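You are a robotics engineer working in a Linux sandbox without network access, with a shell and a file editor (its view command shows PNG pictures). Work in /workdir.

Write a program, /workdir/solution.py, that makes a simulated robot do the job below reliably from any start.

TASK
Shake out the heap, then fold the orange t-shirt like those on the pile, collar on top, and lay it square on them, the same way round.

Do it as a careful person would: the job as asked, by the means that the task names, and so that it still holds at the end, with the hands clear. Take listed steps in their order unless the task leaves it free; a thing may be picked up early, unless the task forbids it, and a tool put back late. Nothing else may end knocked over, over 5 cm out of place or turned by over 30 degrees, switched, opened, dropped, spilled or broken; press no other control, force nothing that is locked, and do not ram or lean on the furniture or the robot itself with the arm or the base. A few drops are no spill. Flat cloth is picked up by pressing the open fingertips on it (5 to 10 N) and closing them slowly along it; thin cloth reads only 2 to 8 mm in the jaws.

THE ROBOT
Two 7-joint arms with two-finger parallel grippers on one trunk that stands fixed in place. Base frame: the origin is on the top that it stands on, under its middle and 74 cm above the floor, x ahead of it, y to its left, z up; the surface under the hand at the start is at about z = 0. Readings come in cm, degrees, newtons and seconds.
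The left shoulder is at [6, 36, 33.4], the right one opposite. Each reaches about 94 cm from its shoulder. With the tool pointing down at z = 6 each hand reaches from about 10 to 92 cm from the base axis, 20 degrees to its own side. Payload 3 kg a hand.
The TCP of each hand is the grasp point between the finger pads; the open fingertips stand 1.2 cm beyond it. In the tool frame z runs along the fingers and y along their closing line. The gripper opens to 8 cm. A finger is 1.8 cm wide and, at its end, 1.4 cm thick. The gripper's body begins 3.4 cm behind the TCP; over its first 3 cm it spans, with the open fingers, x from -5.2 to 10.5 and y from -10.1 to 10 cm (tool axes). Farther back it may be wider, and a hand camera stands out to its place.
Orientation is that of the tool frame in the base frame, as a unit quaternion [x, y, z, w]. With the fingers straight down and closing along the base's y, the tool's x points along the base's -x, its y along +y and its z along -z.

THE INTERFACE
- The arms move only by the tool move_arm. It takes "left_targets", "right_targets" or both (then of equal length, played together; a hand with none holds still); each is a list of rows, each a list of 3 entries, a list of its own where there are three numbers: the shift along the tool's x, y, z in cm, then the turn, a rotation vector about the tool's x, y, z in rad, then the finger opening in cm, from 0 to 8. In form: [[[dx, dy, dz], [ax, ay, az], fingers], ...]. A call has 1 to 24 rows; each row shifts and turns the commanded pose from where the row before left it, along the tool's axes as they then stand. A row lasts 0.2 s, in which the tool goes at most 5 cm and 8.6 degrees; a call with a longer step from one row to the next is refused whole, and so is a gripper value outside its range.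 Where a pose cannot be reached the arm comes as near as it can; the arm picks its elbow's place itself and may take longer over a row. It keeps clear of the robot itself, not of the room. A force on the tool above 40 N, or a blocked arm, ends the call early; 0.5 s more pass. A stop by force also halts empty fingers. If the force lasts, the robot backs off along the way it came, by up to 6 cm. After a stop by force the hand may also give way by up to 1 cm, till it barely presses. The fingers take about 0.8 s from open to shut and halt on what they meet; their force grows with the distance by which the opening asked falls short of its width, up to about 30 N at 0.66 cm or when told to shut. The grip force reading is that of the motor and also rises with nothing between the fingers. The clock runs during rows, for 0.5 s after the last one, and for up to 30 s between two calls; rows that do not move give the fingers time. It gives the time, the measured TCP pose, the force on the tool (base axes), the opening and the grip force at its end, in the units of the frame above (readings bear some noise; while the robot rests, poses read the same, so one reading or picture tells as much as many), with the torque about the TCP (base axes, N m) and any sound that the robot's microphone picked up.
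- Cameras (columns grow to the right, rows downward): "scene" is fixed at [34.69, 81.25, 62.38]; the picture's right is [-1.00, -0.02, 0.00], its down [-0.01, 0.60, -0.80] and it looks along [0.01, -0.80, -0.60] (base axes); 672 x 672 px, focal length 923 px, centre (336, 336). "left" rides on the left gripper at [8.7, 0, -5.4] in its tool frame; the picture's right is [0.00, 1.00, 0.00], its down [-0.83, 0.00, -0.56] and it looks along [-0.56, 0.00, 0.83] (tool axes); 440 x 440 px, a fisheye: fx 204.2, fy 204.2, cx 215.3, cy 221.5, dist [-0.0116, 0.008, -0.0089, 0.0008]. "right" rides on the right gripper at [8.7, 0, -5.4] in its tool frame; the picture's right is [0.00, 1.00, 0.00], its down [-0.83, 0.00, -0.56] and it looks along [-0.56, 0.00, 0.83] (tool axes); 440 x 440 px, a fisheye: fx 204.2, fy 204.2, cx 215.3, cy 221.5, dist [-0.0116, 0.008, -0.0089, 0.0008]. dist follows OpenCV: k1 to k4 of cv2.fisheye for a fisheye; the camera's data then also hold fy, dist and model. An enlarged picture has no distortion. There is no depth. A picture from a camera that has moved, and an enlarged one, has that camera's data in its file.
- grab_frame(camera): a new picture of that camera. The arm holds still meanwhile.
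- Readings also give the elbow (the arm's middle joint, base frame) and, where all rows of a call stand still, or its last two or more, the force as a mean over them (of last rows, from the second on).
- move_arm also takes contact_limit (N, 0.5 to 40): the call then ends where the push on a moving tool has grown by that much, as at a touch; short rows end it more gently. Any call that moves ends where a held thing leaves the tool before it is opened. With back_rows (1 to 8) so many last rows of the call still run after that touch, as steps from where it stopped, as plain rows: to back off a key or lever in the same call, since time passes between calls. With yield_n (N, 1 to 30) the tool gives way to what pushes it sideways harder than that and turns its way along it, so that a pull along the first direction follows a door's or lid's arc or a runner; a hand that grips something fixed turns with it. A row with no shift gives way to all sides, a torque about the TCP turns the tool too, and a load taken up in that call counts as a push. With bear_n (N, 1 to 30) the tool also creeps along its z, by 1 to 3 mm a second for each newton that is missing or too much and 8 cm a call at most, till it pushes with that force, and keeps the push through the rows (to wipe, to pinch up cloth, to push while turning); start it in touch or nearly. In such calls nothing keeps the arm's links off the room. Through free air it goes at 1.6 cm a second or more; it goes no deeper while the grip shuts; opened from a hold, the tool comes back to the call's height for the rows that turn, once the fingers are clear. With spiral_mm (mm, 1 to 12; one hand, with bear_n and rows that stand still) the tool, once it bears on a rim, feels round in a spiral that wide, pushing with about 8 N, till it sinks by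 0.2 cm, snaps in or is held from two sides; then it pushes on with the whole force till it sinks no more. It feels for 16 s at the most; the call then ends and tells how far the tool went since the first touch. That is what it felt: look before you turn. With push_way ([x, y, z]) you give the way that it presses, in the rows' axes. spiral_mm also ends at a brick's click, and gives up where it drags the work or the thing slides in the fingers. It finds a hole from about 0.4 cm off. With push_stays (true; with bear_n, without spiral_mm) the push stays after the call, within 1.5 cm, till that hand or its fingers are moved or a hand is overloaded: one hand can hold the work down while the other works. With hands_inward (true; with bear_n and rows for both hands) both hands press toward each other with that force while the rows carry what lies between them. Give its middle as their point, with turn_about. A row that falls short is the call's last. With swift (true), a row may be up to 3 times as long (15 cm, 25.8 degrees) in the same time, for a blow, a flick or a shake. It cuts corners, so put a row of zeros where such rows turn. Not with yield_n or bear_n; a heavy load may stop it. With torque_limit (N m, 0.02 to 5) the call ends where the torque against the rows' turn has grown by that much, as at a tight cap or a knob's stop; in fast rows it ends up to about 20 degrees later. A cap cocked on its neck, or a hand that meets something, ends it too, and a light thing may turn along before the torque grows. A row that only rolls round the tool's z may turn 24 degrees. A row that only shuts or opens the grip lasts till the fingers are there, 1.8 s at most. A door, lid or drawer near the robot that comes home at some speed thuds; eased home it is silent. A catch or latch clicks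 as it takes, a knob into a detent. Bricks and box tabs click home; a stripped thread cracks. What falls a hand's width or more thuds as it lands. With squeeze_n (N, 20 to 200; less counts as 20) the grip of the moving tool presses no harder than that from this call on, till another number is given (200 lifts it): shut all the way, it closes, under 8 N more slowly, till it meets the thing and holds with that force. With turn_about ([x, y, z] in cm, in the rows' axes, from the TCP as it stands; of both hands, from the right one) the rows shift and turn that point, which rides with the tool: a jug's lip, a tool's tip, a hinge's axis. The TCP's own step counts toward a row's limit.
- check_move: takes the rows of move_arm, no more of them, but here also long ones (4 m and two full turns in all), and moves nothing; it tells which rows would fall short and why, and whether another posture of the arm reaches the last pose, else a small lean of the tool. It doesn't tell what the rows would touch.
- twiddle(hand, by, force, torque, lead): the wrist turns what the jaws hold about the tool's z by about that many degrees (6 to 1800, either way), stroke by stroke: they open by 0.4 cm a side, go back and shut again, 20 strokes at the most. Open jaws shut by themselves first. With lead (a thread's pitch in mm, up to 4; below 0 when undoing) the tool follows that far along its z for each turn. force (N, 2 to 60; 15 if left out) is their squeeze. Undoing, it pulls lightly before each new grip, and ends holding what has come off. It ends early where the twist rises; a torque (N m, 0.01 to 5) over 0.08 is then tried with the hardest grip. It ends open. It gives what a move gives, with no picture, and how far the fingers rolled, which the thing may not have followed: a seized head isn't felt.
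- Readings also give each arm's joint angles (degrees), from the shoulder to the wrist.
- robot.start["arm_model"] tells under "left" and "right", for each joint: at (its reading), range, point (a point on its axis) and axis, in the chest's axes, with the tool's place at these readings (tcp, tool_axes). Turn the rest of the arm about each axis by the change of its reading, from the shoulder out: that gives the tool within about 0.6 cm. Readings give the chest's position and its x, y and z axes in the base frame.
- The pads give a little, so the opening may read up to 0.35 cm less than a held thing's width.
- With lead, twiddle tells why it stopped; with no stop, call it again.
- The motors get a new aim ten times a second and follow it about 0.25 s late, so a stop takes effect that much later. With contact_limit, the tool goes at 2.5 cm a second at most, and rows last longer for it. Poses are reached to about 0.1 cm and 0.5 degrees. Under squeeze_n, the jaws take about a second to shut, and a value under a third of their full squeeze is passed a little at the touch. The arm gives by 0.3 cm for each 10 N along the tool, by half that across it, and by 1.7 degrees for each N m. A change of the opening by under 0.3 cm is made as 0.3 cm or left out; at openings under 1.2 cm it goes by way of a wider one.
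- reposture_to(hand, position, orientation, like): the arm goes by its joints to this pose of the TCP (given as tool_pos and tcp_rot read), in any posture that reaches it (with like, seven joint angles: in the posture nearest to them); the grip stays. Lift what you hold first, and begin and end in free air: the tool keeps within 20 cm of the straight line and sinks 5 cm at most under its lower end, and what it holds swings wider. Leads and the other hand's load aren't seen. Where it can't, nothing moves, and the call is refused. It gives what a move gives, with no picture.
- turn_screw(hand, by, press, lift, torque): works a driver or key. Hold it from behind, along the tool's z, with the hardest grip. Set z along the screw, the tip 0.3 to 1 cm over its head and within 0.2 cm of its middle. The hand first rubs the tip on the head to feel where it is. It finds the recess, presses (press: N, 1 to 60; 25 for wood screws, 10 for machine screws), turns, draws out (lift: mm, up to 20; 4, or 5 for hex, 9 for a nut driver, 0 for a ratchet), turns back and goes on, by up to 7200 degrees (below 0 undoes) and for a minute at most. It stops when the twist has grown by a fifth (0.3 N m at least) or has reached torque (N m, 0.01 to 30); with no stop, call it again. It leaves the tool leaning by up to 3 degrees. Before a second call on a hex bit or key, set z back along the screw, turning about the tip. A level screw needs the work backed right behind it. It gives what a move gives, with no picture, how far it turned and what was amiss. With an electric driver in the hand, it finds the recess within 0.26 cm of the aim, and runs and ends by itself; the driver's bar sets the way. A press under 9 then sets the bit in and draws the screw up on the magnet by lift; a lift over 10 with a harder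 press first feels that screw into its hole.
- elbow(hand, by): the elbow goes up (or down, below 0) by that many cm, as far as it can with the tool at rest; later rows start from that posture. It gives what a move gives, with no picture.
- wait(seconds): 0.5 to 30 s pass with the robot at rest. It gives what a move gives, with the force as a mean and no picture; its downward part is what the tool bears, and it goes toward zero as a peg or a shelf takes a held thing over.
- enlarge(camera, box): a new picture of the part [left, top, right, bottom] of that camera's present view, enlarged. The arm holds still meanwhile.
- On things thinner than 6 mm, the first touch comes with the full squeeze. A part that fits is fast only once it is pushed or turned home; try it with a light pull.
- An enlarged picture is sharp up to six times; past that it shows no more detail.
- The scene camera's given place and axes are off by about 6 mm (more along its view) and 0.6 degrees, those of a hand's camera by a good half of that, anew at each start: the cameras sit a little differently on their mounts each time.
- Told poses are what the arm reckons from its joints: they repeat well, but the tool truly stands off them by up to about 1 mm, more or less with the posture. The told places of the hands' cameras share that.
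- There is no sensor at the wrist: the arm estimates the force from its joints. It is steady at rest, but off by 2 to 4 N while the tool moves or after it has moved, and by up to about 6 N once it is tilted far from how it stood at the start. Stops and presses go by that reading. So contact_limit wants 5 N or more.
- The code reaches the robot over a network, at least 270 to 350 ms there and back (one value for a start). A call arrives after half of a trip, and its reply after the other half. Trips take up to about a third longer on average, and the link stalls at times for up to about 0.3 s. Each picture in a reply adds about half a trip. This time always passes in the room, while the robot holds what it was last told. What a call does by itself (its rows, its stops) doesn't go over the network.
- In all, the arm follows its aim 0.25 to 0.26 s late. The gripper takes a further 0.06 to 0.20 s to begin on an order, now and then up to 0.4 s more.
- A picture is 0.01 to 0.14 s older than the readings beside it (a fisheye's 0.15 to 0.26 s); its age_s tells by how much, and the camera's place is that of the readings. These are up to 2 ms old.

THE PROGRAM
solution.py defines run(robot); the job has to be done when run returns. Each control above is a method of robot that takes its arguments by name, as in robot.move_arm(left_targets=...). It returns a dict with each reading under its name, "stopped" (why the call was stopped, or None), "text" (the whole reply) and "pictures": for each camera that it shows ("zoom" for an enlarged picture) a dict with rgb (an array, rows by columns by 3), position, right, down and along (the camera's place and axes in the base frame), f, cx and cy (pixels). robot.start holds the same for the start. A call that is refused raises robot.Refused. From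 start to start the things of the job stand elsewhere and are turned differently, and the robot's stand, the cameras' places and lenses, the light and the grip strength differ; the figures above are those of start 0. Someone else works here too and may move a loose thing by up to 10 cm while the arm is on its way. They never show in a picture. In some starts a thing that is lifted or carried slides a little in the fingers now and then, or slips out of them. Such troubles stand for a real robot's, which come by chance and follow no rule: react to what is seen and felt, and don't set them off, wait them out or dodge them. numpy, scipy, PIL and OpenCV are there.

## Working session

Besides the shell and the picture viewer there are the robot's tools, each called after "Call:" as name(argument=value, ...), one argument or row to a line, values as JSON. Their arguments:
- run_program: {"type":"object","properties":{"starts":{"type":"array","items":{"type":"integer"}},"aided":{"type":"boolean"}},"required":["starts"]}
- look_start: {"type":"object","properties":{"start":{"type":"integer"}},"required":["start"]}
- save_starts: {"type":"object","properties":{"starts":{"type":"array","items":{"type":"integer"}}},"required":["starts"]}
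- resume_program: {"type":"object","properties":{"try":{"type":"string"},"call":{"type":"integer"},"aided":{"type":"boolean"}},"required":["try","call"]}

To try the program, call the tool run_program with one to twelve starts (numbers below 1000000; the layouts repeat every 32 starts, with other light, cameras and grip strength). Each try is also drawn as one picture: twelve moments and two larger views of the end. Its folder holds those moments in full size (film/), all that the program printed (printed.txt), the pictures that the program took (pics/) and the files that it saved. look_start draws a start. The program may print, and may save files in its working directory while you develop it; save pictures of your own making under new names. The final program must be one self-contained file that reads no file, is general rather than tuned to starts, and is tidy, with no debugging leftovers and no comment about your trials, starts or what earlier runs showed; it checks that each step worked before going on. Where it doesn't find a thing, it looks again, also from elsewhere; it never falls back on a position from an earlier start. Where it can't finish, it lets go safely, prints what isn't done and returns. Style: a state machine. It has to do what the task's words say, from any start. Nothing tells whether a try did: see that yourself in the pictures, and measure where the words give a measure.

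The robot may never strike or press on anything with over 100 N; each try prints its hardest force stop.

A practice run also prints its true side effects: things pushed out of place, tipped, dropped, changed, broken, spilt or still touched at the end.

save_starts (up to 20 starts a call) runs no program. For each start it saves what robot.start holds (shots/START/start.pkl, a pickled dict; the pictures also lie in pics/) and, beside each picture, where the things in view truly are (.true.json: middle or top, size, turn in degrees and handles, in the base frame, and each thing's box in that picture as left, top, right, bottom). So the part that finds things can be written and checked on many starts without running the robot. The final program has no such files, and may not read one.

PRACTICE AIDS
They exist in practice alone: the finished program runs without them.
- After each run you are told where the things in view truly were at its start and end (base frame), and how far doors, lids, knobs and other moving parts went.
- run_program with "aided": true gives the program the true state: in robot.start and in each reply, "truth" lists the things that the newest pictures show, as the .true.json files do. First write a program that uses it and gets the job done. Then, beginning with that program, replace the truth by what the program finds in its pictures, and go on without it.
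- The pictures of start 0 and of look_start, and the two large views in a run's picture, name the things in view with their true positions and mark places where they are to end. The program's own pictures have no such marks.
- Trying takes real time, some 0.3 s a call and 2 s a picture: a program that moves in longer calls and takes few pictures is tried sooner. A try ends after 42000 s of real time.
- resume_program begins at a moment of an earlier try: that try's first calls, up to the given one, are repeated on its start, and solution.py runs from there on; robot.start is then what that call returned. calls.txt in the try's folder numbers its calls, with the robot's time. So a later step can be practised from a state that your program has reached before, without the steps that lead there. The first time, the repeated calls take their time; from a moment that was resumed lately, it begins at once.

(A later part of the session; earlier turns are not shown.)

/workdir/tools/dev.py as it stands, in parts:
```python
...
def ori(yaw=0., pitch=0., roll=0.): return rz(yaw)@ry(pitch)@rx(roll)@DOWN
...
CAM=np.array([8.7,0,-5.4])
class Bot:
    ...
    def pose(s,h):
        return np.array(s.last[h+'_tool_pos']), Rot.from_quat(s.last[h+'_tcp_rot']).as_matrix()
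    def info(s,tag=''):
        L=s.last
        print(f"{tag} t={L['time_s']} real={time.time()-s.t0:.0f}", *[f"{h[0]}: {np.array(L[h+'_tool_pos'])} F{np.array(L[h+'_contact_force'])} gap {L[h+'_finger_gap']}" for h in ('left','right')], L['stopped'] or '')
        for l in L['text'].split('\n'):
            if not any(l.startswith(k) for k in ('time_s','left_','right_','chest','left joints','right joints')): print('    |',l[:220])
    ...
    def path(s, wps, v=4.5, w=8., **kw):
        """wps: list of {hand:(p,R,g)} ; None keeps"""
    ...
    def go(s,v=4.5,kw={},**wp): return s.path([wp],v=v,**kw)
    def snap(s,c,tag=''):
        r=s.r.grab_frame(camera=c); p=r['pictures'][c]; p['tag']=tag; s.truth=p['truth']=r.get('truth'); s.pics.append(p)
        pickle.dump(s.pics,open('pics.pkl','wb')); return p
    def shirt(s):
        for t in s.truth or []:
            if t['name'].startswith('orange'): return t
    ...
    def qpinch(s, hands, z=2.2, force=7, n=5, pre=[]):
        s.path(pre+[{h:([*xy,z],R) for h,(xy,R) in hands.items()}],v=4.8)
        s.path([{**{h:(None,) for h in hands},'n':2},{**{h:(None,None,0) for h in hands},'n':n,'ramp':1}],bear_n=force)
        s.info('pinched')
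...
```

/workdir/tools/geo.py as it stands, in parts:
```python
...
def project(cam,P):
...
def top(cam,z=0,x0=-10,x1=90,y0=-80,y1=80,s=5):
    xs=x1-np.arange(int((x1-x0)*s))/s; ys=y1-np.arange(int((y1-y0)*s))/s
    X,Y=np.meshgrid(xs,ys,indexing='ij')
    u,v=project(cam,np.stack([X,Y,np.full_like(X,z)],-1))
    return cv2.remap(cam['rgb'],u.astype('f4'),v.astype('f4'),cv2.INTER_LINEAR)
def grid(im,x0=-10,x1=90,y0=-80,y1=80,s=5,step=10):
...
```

View /workdir/viz/a.png

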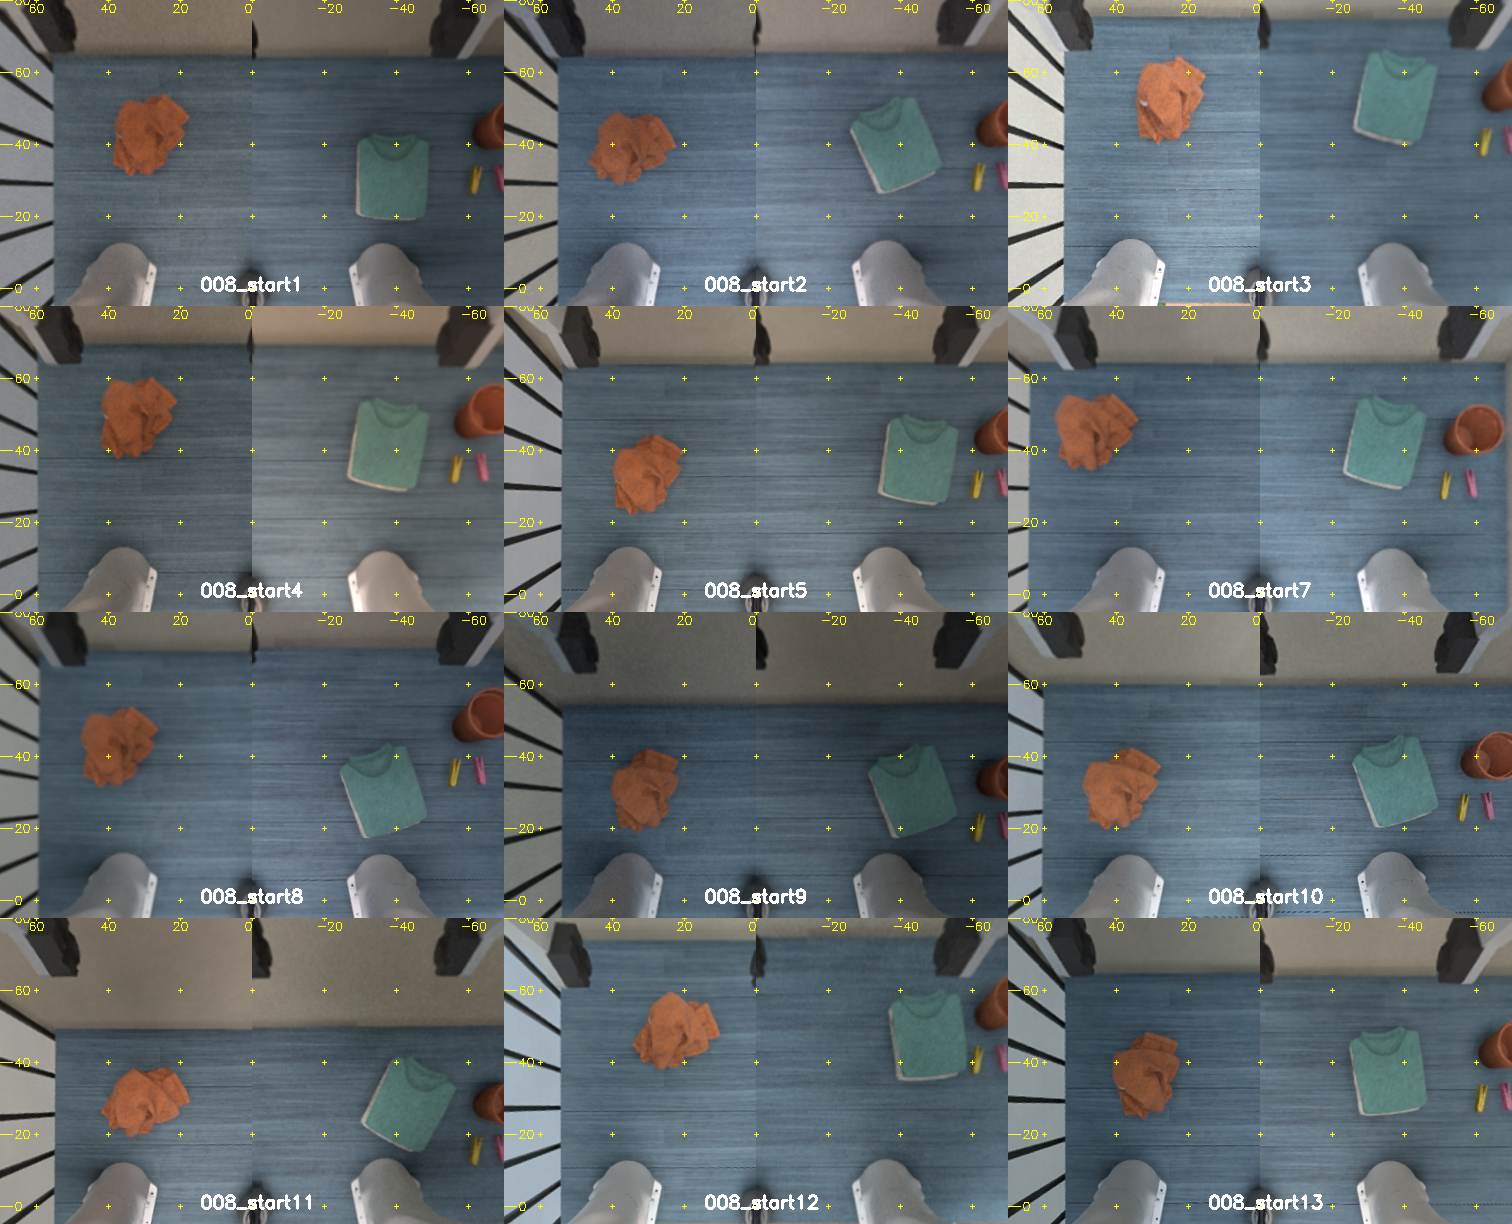

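```bash
cd /workdir
python3 - <<'E'
import sys;sys.path.insert(0,'tools')
from geo import *
import pickle
out=[]
for s in range(32):
    d=pickle.load(open(f'shots/{s}/start.pkl','rb'))
    im=top(d['pictures']['right'],x0=40,x1=85,y0=0,y1=10,s=4).astype(float)
    b=(im[...,2]-im[...,0]).mean(1); g=np.convolve(b,[1,1,1,-1,-1,-1],'same'); g[:4]=0;g[-4:]=0
    out.append((s,round(85-np.argmax(g)/4)))
print(out)
E
cat > solution.py <<'E'
import sys; sys.path.insert(0,'/workdir/tools')
from dev import *
def zoom(b,h,box,tag):
    r=b.r.enlarge(camera=h,box=box); p=r['pictures']['zoom']; p['tag']=tag; b.truth=p['truth']=r.get('truth'); b.pics.append(p); pickle.dump(b.pics,open('pics.pkl','wb'))
def run(robot):
    b=Bot(robot)
    zoom(b,'left',[115,100,315,300],'z')
    H0=np.array([24.6,20.7])+[1.5,-2.0]; H1=np.array([25.1,-10.7])+[1.5,2.0]
    RL=ori(0,25); RR=ori(0,25)
    b.qpinch({'left':(H0,RL),'right':(H1,RR)},pre=[{'left':([*H0,10],RL,4),'right':([*H1,10],RR,4)}])
    W=lambda x,z,p,**k:{'left':([x,18.7,z],ori(0,p)),'right':([x,-8.7,z],ori(0,p)),**k}
    b.path([W(32,20,10),W(34,44,10),W(17,42,30)],v=4.9); b.info('up'); b.snap('left','up'); print(b.shirt()['own_corners'],b.shirt()['neck'])
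    b.path([W(19,34,30),W(34,18,15),W(50,7,0),W(57,2.5,0),{'left':(None,None,4),'right':(None,None,4),'n':3},W(57,12,0)],v=4.9); b.info('laid')
    b.go(left=([36,5,42],ori(0,20),8),right=([36,-28,30],ori(0,10))); b.snap('left','top laid'); print(b.shirt())
    zoom(b,'left',[105,80,325,300],'z')
E
```

```text
[(0, 64), (1, 64), (2, 65), (3, 75), (4, 69), (5, 64), (6, 75), (7, 64), (8, 70), (9, 55), (10, 60), (11, 50), (12, 74), (13, 64), (14, 74), (15, 74), (16, 70), (17, 64), (18, 54), (19, 65), (20, 65), (21, 64), (22, 75), (23, 74), (24, 74), (25, 64), (26, 64), (27, 75), (28, 75), (29, 50), (30, 55), (31, 74)]
```

Call:
resume_program(
  try="007_start0",
  call=15,
  aided=true,
)

```text
start 0: the program ran to its end; ended at 73 s after 9 calls; force stops 0; side effects: none; picture: runs/009_start0/film.png
truly, at the start (base frame, cm): orange t-shirt middle [42.1, 31.9, 3.2], its own corners (two of the hem, then the upper outer ends) [[34.2, 28.2, 0.2], [40.9, 31.9, 0.1], [49.0, 23.3, 0.1], [34.6, 37.5, 0.1]], the middle of its top edge [51.4, 31.3, 0.2], 21% lying open
truly, at the end (base frame, cm): orange t-shirt middle [40.1, 3.8, 0.5], its own corners (two of the hem, then the upper outer ends) [[56.1, 20.2, 0.8], [56.0, -8.9, 1.1], [31.3, -18.9, 2.2], [26.5, 19.0, 1.7]], the middle of its top edge [20.3, 3.2, 0.5], 85% lying open; folded teal t-shirt middle [34.3, -35.7, 3.1], turned -80.0 degrees; folded white t-shirt middle [34.2, -34.7, 1.0], turned -83.0 degrees; yellow peg middle [30.5, -60.5, 0.8], turned -10.0 degrees
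pinched t=60.0 real=88 l: [25.6 18.7  1.8] F[ 0.8 -2.2  1.6] gap 0.32 r: [26.3 -8.7  1.7] F[-0.1  2.8  5.9] gap 0.4 
up t=63.9 real=157 l: [17.1 18.6 42. ] F[ 0.4 -2.4 -0.7] gap 0.32 r: [16.9 -8.8 41.9] F[ 1.7  0.  -0.5] gap 0.4 
[[15.5, 19.2, 40.1], [15.7, -8.9, 41.0], [15.1, -13.7, 10.0], [15.0, 21.3, 6.7]] [13.2, 3.2, 0.7]
laid t=69.5 real=240 l: [56.9 18.6 11.8] F[ 1.2 -1.9 -1.1] gap 4.0 r: [57.  -9.  11.9] F[-0.7  0.5  0.2] gap 4.0 
{'name': 'orange t-shirt', 'centre': [40.1, 3.8, 0.5], 'corners': [[30.7, -19.3, 2.6], [59.0, -10.4, 1.0], [58.4, 20.8, 0.4], [26.4, 23.2, 1.1]], 'top_z': 2.6, 'own_corners': [[56.1, 20.2, 0.8], [56.0, -8.9, 1.1], [31.3, -18.9, 2.2], [26.5, 19.0, 1.7]], 'lies_open': 0.85, 'neck': [20.3, 3.2, 0.5]}
```

```bash
cd /workdir; python3 tools/show.py; tail -n 12 runs/009*/calls.txt | tr '\n' ';'
```

```text
['/workdir/runs/009_start0/pics.pkl']
13 45.5 s move_arm;14 49.6 s move_arm;15 50.0 s grab_frame;16 50.6 s enlarge;17 55.5 s move_arm;18 60.0 s move_arm;19 63.9 s move_arm;20 64.3 s grab_frame;21 69.5 s move_arm;22 72.1 s move_arm;23 72.4 s grab_frame;24 73.0 s enlarge;
```

View /workdir/viz/a.png

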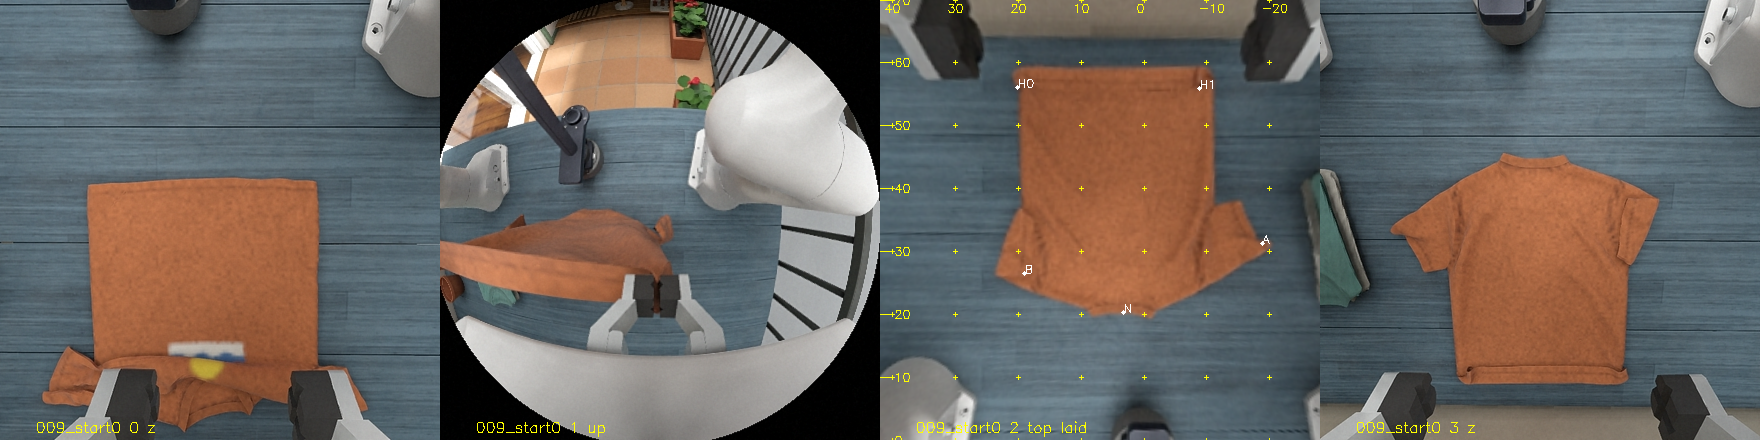

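```bash
cd /workdir; python3 - <<'E'
import sys;sys.path.insert(0,'tools')
from geo import *
import pickle
P=pickle.load(open('runs/009_start0/pics.pkl','rb'))
k=dict(x0=15,x1=65,y0=-25,y1=30,s=14)
cv2.imwrite('viz/a.png',np.hstack([grid(top(P[i],z=0.5,**k),**k,step=5) for i in (0,3)])[...,::-1])
E
```

```text
(no output)
```

View /workdir/viz/a.png

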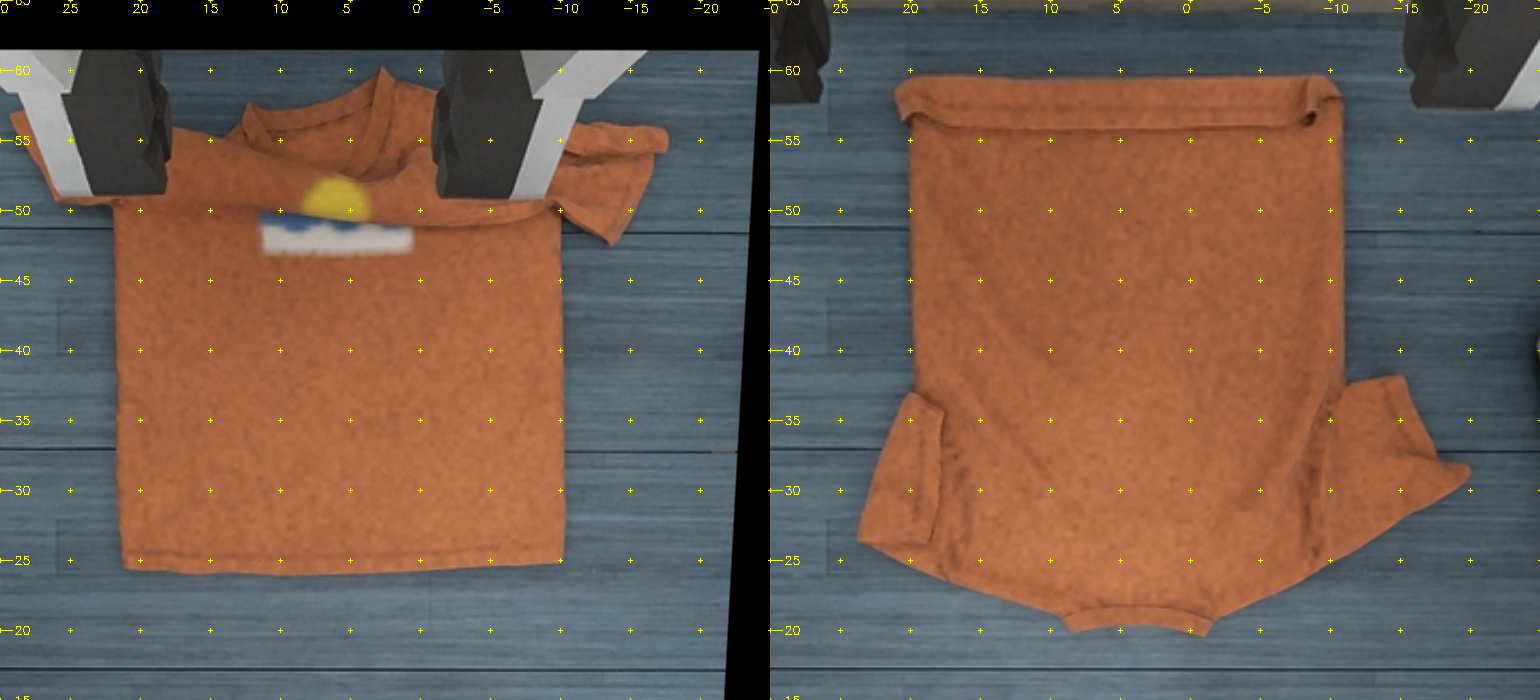

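```bash
cd /workdir
cat >> tools/dev.py <<'E'
def zoom(b,h,box,tag):
    r=b.r.enlarge(camera=h,box=box); p=r['pictures']['zoom']; p['tag']=tag; b.truth=p['truth']=r.get('truth'); b.pics.append(p); pickle.dump(b.pics,open('pics.pkl','wb'))
def zoomat(b,h,c,r,tag):
    p,R=b.pose(h); cam=dict(position=p+R@CAM,right=R@[0,1,0],down=R@[-.83,0,-.56],along=R@[-.56,0,.83],f=204.2,fy=204.2,cx=215.3,cy=221.5,dist=[-0.0116,0.008,-0.0089,0.0008],model='fisheye')
    u,v=project(cam,np.array([[c[0]+a*r,c[1]+d*r,0] for a,d in((1,0),(-1,0),(0,1),(0,-1))]))
    m=max(np.ptp(u),np.ptp(v))/2; uc=(u.max()+u.min())/2; vc=(v.max()+v.min())/2
    zoom(b,h,[int(max(0,uc-m)),int(max(0,vc-m)),int(min(440,uc+m)),int(min(440,vc+m))],tag)
E
cat > solution.py <<'E'
import sys; sys.path.insert(0,'/workdir/tools')
from dev import *
def arc(H,zend,g,n=7,hf=0.75):
    wps=[]
    for i in range(1,n+1):
        a=np.pi*i/n; w={}
        for h,(p,q,R) in H.items():
            p=np.array(p,float);q=np.array(q,float); r=np.linalg.norm(q-p)/2
            w[h]=([*(p+(q-p)*(1-np.cos(a))/2),1.6+(zend-1.6)*i/n+hf*r*np.sin(a)],R)
        wps.append(w)
    wps.append({**{h:(None,None,g) for h in H},'n':3})
    wps.append({h:([*q,12],) for h,(p,q,R) in H.items()})
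    return wps
def view(b,tag,c=(40,4),r=25):
    b.go(left=([38,5,38],ori(0,15),8),right=([36,-26,25],ori(0,10))); zoomat(b,'left',c,r,tag); print(b.shirt())
def run(robot):
    b=Bot(robot)
    # left side, closing across the edge
    H={'right':((29,22.4),(29,4.6),ori(0)),'left':((56.5,19.3),(56.5,7.7),ori(0))}
    b.qpinch({h:(p,R) for h,(p,q,R) in H.items()},pre=[{'left':([54,20,25],ori(0),4),'right':([29,-5,20],ori(0),4)},{h:([*p,8],R,3.5) for h,(p,q,R) in H.items()}])
    b.path(arc(H,2.3,3)+[{'right':([30,-18,20],)}],v=4.5); b.info('fold1'); view(b,'top f1')
    # right side, sleeve closing along the edge
    H={'left':((32,-16.5),(32,6.3),ori(0)),'right':((56.5,-10.3),(56.5,0.1),ori(0))}
    b.qpinch({h:(p,R) for h,(p,q,R) in H.items()},pre=[{'right':([56,-16,20],ori(0),4),'left':([31,0,25],ori(0),4)},{h:([*p,8],R,3.5) for h,(p,q,R) in H.items()}])
    b.path(arc(H,2.6,3)+[{'left':([32,10,20],),'right':([52,-22,20],)}],v=4.5); b.info('fold2'); view(b,'top f2')
    H={'left':((57.3,4.4),(27,4.2),ori(0))}
    b.qpinch({h:(p,R) for h,(p,q,R) in H.items()},z=3,pre=[{h:([*p,8],R,7.5) for h,(p,q,R) in H.items()}],n=7)
    b.path(arc(H,3.0,7.5,n=11),v=4.5); b.info('fold3'); view(b,'top f3',(32,4),18)
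    p=(41,4.2);R=ori(-90)
    b.qpinch({'left':(p,R)},z=3.5,pre=[{'left':([*p,10],R,5)}],n=7)
    b.path([{'left':([36,4.2,14],)},{'left':([36,4.2,28],)},{'left':([50,4.2,27],)}],v=4); b.info('up'); b.snap('scene')
    b.path([{'left':([49,4.2,22],)},{'left':([40,4.2,10],)},{'left':([28,4.2,2.5],)},{'left':(None,None,3),'n':3},{'left':([26,4.2,10],)}],v=4); b.info('laid')
    view(b,'top flip',(39,4),18); b.snap('scene')
E
```

```text
(no output)
```

Call:
resume_program(
  try="009_start0",
  call=24,
  aided=true,
)

```text
start 0: the program ran to its end; ended at 153 s after 23 calls; force stops 0; side effects: none; picture: runs/010_start0/film.png
truly, at the start (base frame, cm): orange t-shirt middle [42.1, 31.9, 3.2], its own corners (two of the hem, then the upper outer ends) [[34.2, 28.2, 0.2], [40.9, 31.9, 0.1], [49.0, 23.3, 0.1], [34.6, 37.5, 0.1]], the middle of its top edge [51.4, 31.3, 0.2], 21% lying open
truly, at the end (base frame, cm): orange t-shirt middle [29.7, 6.1, 1.7], its own corners (two of the hem, then the upper outer ends) [[19.7, 7.6, 1.8], [26.9, 1.1, 2.7], [30.8, 7.7, 1.6], [25.9, 2.8, 1.1]], the middle of its top edge [19.4, 5.4, 0.2], 23% lying open; folded teal t-shirt middle [34.3, -35.7, 3.1], turned -80.0 degrees; folded white t-shirt middle [34.2, -34.7, 1.0], turned -83.0 degrees; yellow peg middle [30.5, -60.5, 0.8], turned -10.0 degrees; flowerpot middle [43.0, -64.5, 4.5], turned 180.0 degrees
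pinched t=91.4 real=227 l: [56.5 19.4  1.7] F[ 0.8 -2.   5.8] gap 0.65 r: [29.1 22.4  1.6] F[0.4 0.2 8.5] gap 0.36 
fold1 t=97.3 real=300 l: [56.5  7.8 11.6] F[ 1.2 -0.5 -1. ] gap 3.02 r: [ 30.3 -18.1  19.6] F[0.  0.4 1.8] gap 2.95 
{'name': 'orange t-shirt', 'centre': [40.2, 2.0, 0.7], 'corners': [[31.7, -19.4, 1.6], [59.2, -8.8, 1.2], [58.7, 13.5, 1.4], [22.1, 13.3, 1.4]], 'top_z': 4.0, 'own_corners': [[56.7, 6.3, 2.0], [55.9, -7.4, 1.1], [31.8, -18.6, 2.2], [26.9, 1.6, 1.4]], 'lies_open': 0.67, 'neck': [20.6, 3.9, 0.4]}
pinched t=107.1 real=378 l: [ 32.  -16.6   1.6] F[-0.6 -1.9  9. ] gap 0.22 r: [ 56.5 -10.3   1.6] F[-0.1  0.8  6.6] gap 0.22 
fold2 t=113.0 real=459 l: [31.8 10.1 19.7] F[ 1.3  0.1 -0.1] gap 3.02 r: [ 51.9 -22.   19.7] F[-0.9 -0.1  0.3] gap 3.02 
{'name': 'orange t-shirt', 'centre': [40.5, 3.4, 0.9], 'corners': [[23.1, -4.9, 1.4], [59.8, -5.2, 1.1], [59.4, 11.3, 1.6], [22.5, 12.4, 1.5]], 'top_z': 4.0, 'own_corners': [[57.1, 4.1, 1.9], [56.7, -2.6, 1.0], [32.8, 5.0, 2.2], [27.2, 0.6, 1.5]], 'lies_open': 0.47, 'neck': [20.8, 3.0, 0.3]}
pinched t=122.5 real=559 l: [57.3  4.3  2.1] F[1.4 1.1 6.8] gap 0.79 r: [ 36.  -26.   24.9] F[-0.4  0.7  0.1] gap 3.02 
fold3 t=128.0 real=679 l: [27.1  4.2 11.6] F[ 0.4  0.2 -0.1] gap 7.52 r: [ 36.  -26.   24.9] F[-0.7  0.5  0.3] gap 3.02 
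{'name': 'orange t-shirt', 'centre': [31.3, 6.0, 1.9], 'corners': [[22.8, -2.6, 1.3], [38.9, -2.7, 2.0], [38.1, 14.0, 3.0], [22.2, 14.8, 1.3]], 'top_z': 6.8, 'own_corners': [[21.6, 6.6, 3.3], [31.0, 1.9, 4.8], [32.0, 7.5, 1.6], [27.1, 2.8, 1.2]], 'lies_open': 0.22, 'neck': [20.5, 5.4, 0.2]}
pinched t=137.4 real=746 l: [41.   4.1  2.6] F[0.8 0.1 0.1] gap 0.0 r: [ 36. -26.  25.] F[-1.2  0.4 -0.6] gap 3.02 
up t=141.5 real=784 l: [49.8  4.3 27.1] F[ 0.6 -0.8 -0.4] gap 0.0 r: [ 36. -26.  25.] F[-1.3  0.7 -0.6] gap 3.02 
laid t=147.5 real=866 l: [26.   4.2 10. ] F[1.9 0.3 0.2] gap 2.99 r: [ 36. -26.  25.] F[-1.3  0.3 -0.5] gap 3.02 
{'name': 'orange t-shirt', 'centre': [29.7, 6.1, 1.7], 'corners': [[21.7, -2.6, 1.3], [38.0, -2.6, 1.9], [37.2, 14.1, 2.8], [21.0, 14.9, 1.2]], 'top_z': 5.6, 'own_corners': [[19.7, 7.6, 1.8], [26.9, 1.1, 2.7], [30.8, 7.7, 1.6], [25.9, 2.8, 1.1]], 'lies_open': 0.23, 'neck': [19.4, 5.4, 0.2]}
```

```bash
cd /workdir; cat > tools/tops.py <<'E'
import sys,pickle,glob;sys.path.insert(0,'/workdir/tools')
from geo import *
# tops.py run x0 x1 y0 y1 z idx...
P=pickle.load(open(glob.glob(f'/workdir/runs/{sys.argv[1]}*/pics.pkl')[0],'rb'))
x0,x1,y0,y1,z=map(float,sys.argv[2:7]);k=dict(x0=x0,x1=x1,y0=y0,y1=y1,s=500/(y1-y0))
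ims=[]
for i in map(int,sys.argv[7:]):
    im=grid(top(P[i],z=z,**k),**k,step=5)
    if not P[i]['tag'].startswith('top'): im=cv2.resize(P[i]['rgb'],im.shape[1::-1])
    ims.append(im)
c=min(3,len(ims))
while len(ims)%c: ims.append(ims[0]*0)
cv2.imwrite('/workdir/viz/a.png',np.vstack([np.hstack(ims[i:i+c]) for i in range(0,len(ims),c)])[...,::-1])
E
python3 tools/tops.py 010 15 62 -22 28 1 0 1 2 3 4 5; cat runs/010*/calls.txt | tail -n 30 | tr '\n' ';'
```

```text
18 60.0 s move_arm;19 63.9 s move_arm;20 64.3 s grab_frame;21 69.5 s move_arm;22 72.1 s move_arm;23 72.4 s grab_frame;24 73.0 s enlarge;25 78.8 s move_arm;26 91.4 s move_arm;27 97.3 s move_arm;28 99.8 s move_arm;29 100.2 s enlarge;30 103.8 s move_arm;31 107.1 s move_arm;32 113.0 s move_arm;33 115.0 s move_arm;34 115.4 s enlarge;35 118.4 s move_arm;36 122.5 s move_arm;37 128.0 s move_arm;38 130.4 s move_arm;39 130.8 s enlarge;40 134.6 s move_arm;41 137.4 s move_arm;42 141.5 s move_arm;43 141.9 s grab_frame;44 147.5 s move_arm;45 151.9 s move_arm;46 152.3 s enlarge;47 152.9 s grab_frame;
```

View /workdir/viz/a.png

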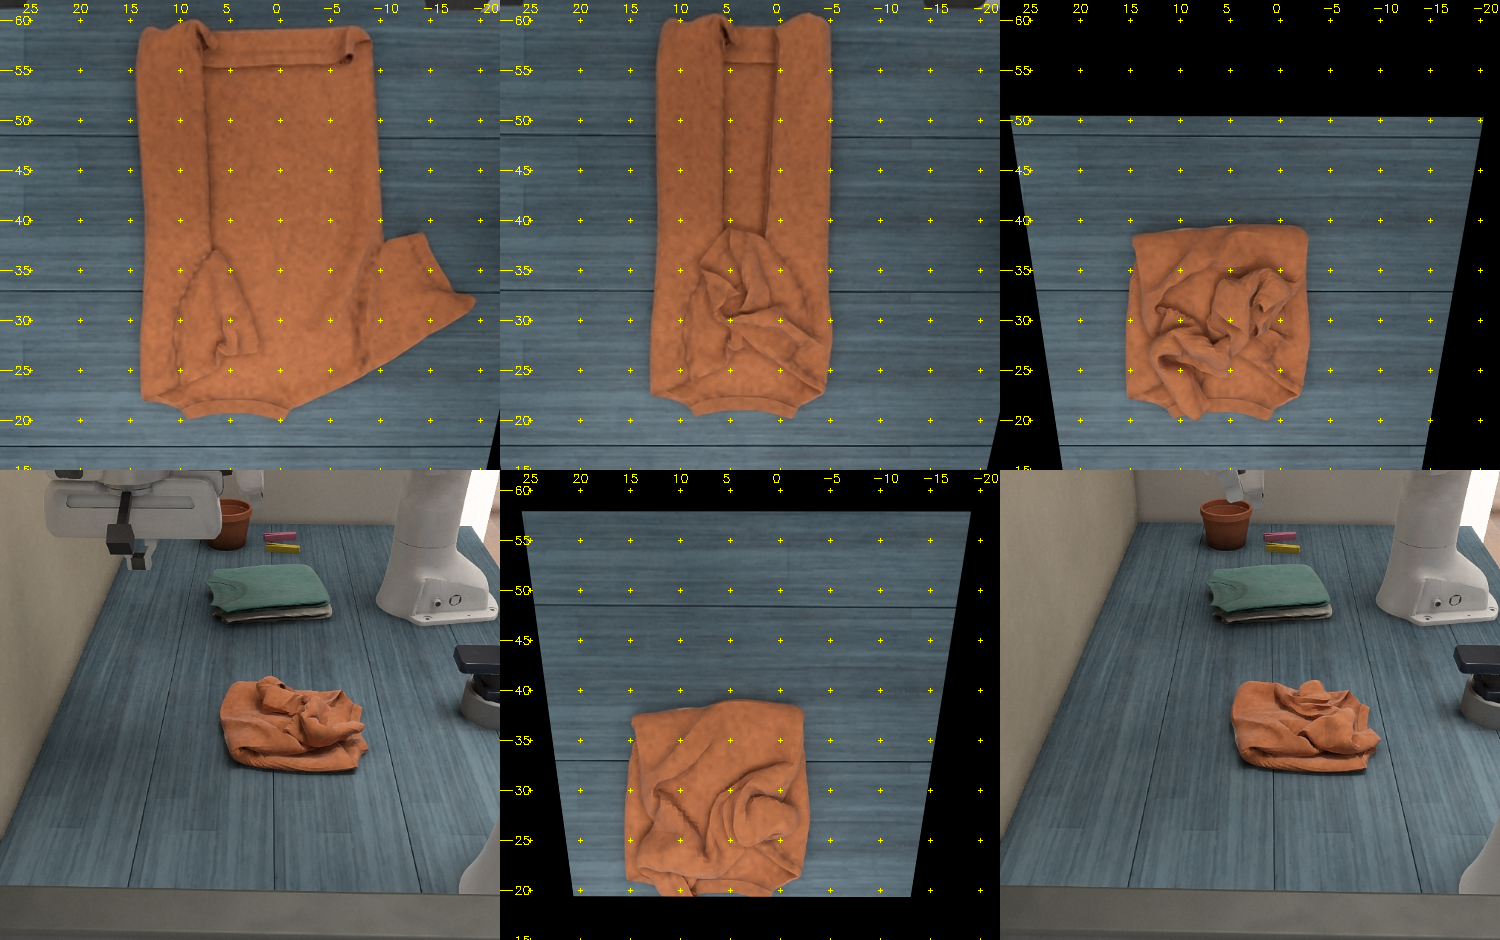

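```bash
cd /workdir
python3 - <<'E'
import sys;sys.path.insert(0,'tools')
from geo import *
import pickle
ims=[]
for f,i in (('005_start0',0),('008_start4',0),('008_start11',0)):
    p=pickle.load(open(f'runs/{f}/pics.pkl','rb'))[i]
    t=[t for t in p['truth'] if t['name'].startswith('orange')][0];c=t['centre']
    k=dict(x0=c[0]-16,x1=c[0]+16,y0=c[1]-16,y1=c[1]+16,s=16)
    im=top(p,z=1,**k)
    for n,c in zip(('H0','H1','A','B','N'),t['own_corners']+[t['neck']]):
        q=(int((k['y1']-c[1])*k['s']),int((k['x1']-c[0])*k['s']));cv2.circle(im,q,3,(255,255,255),-1);cv2.putText(im,n,q,0,0.6,(255,255,255),1)
    ims.append(im[:510,:510])
cv2.imwrite('viz/a.png',np.hstack(ims)[...,::-1])
E
```

```text
(no output)
```

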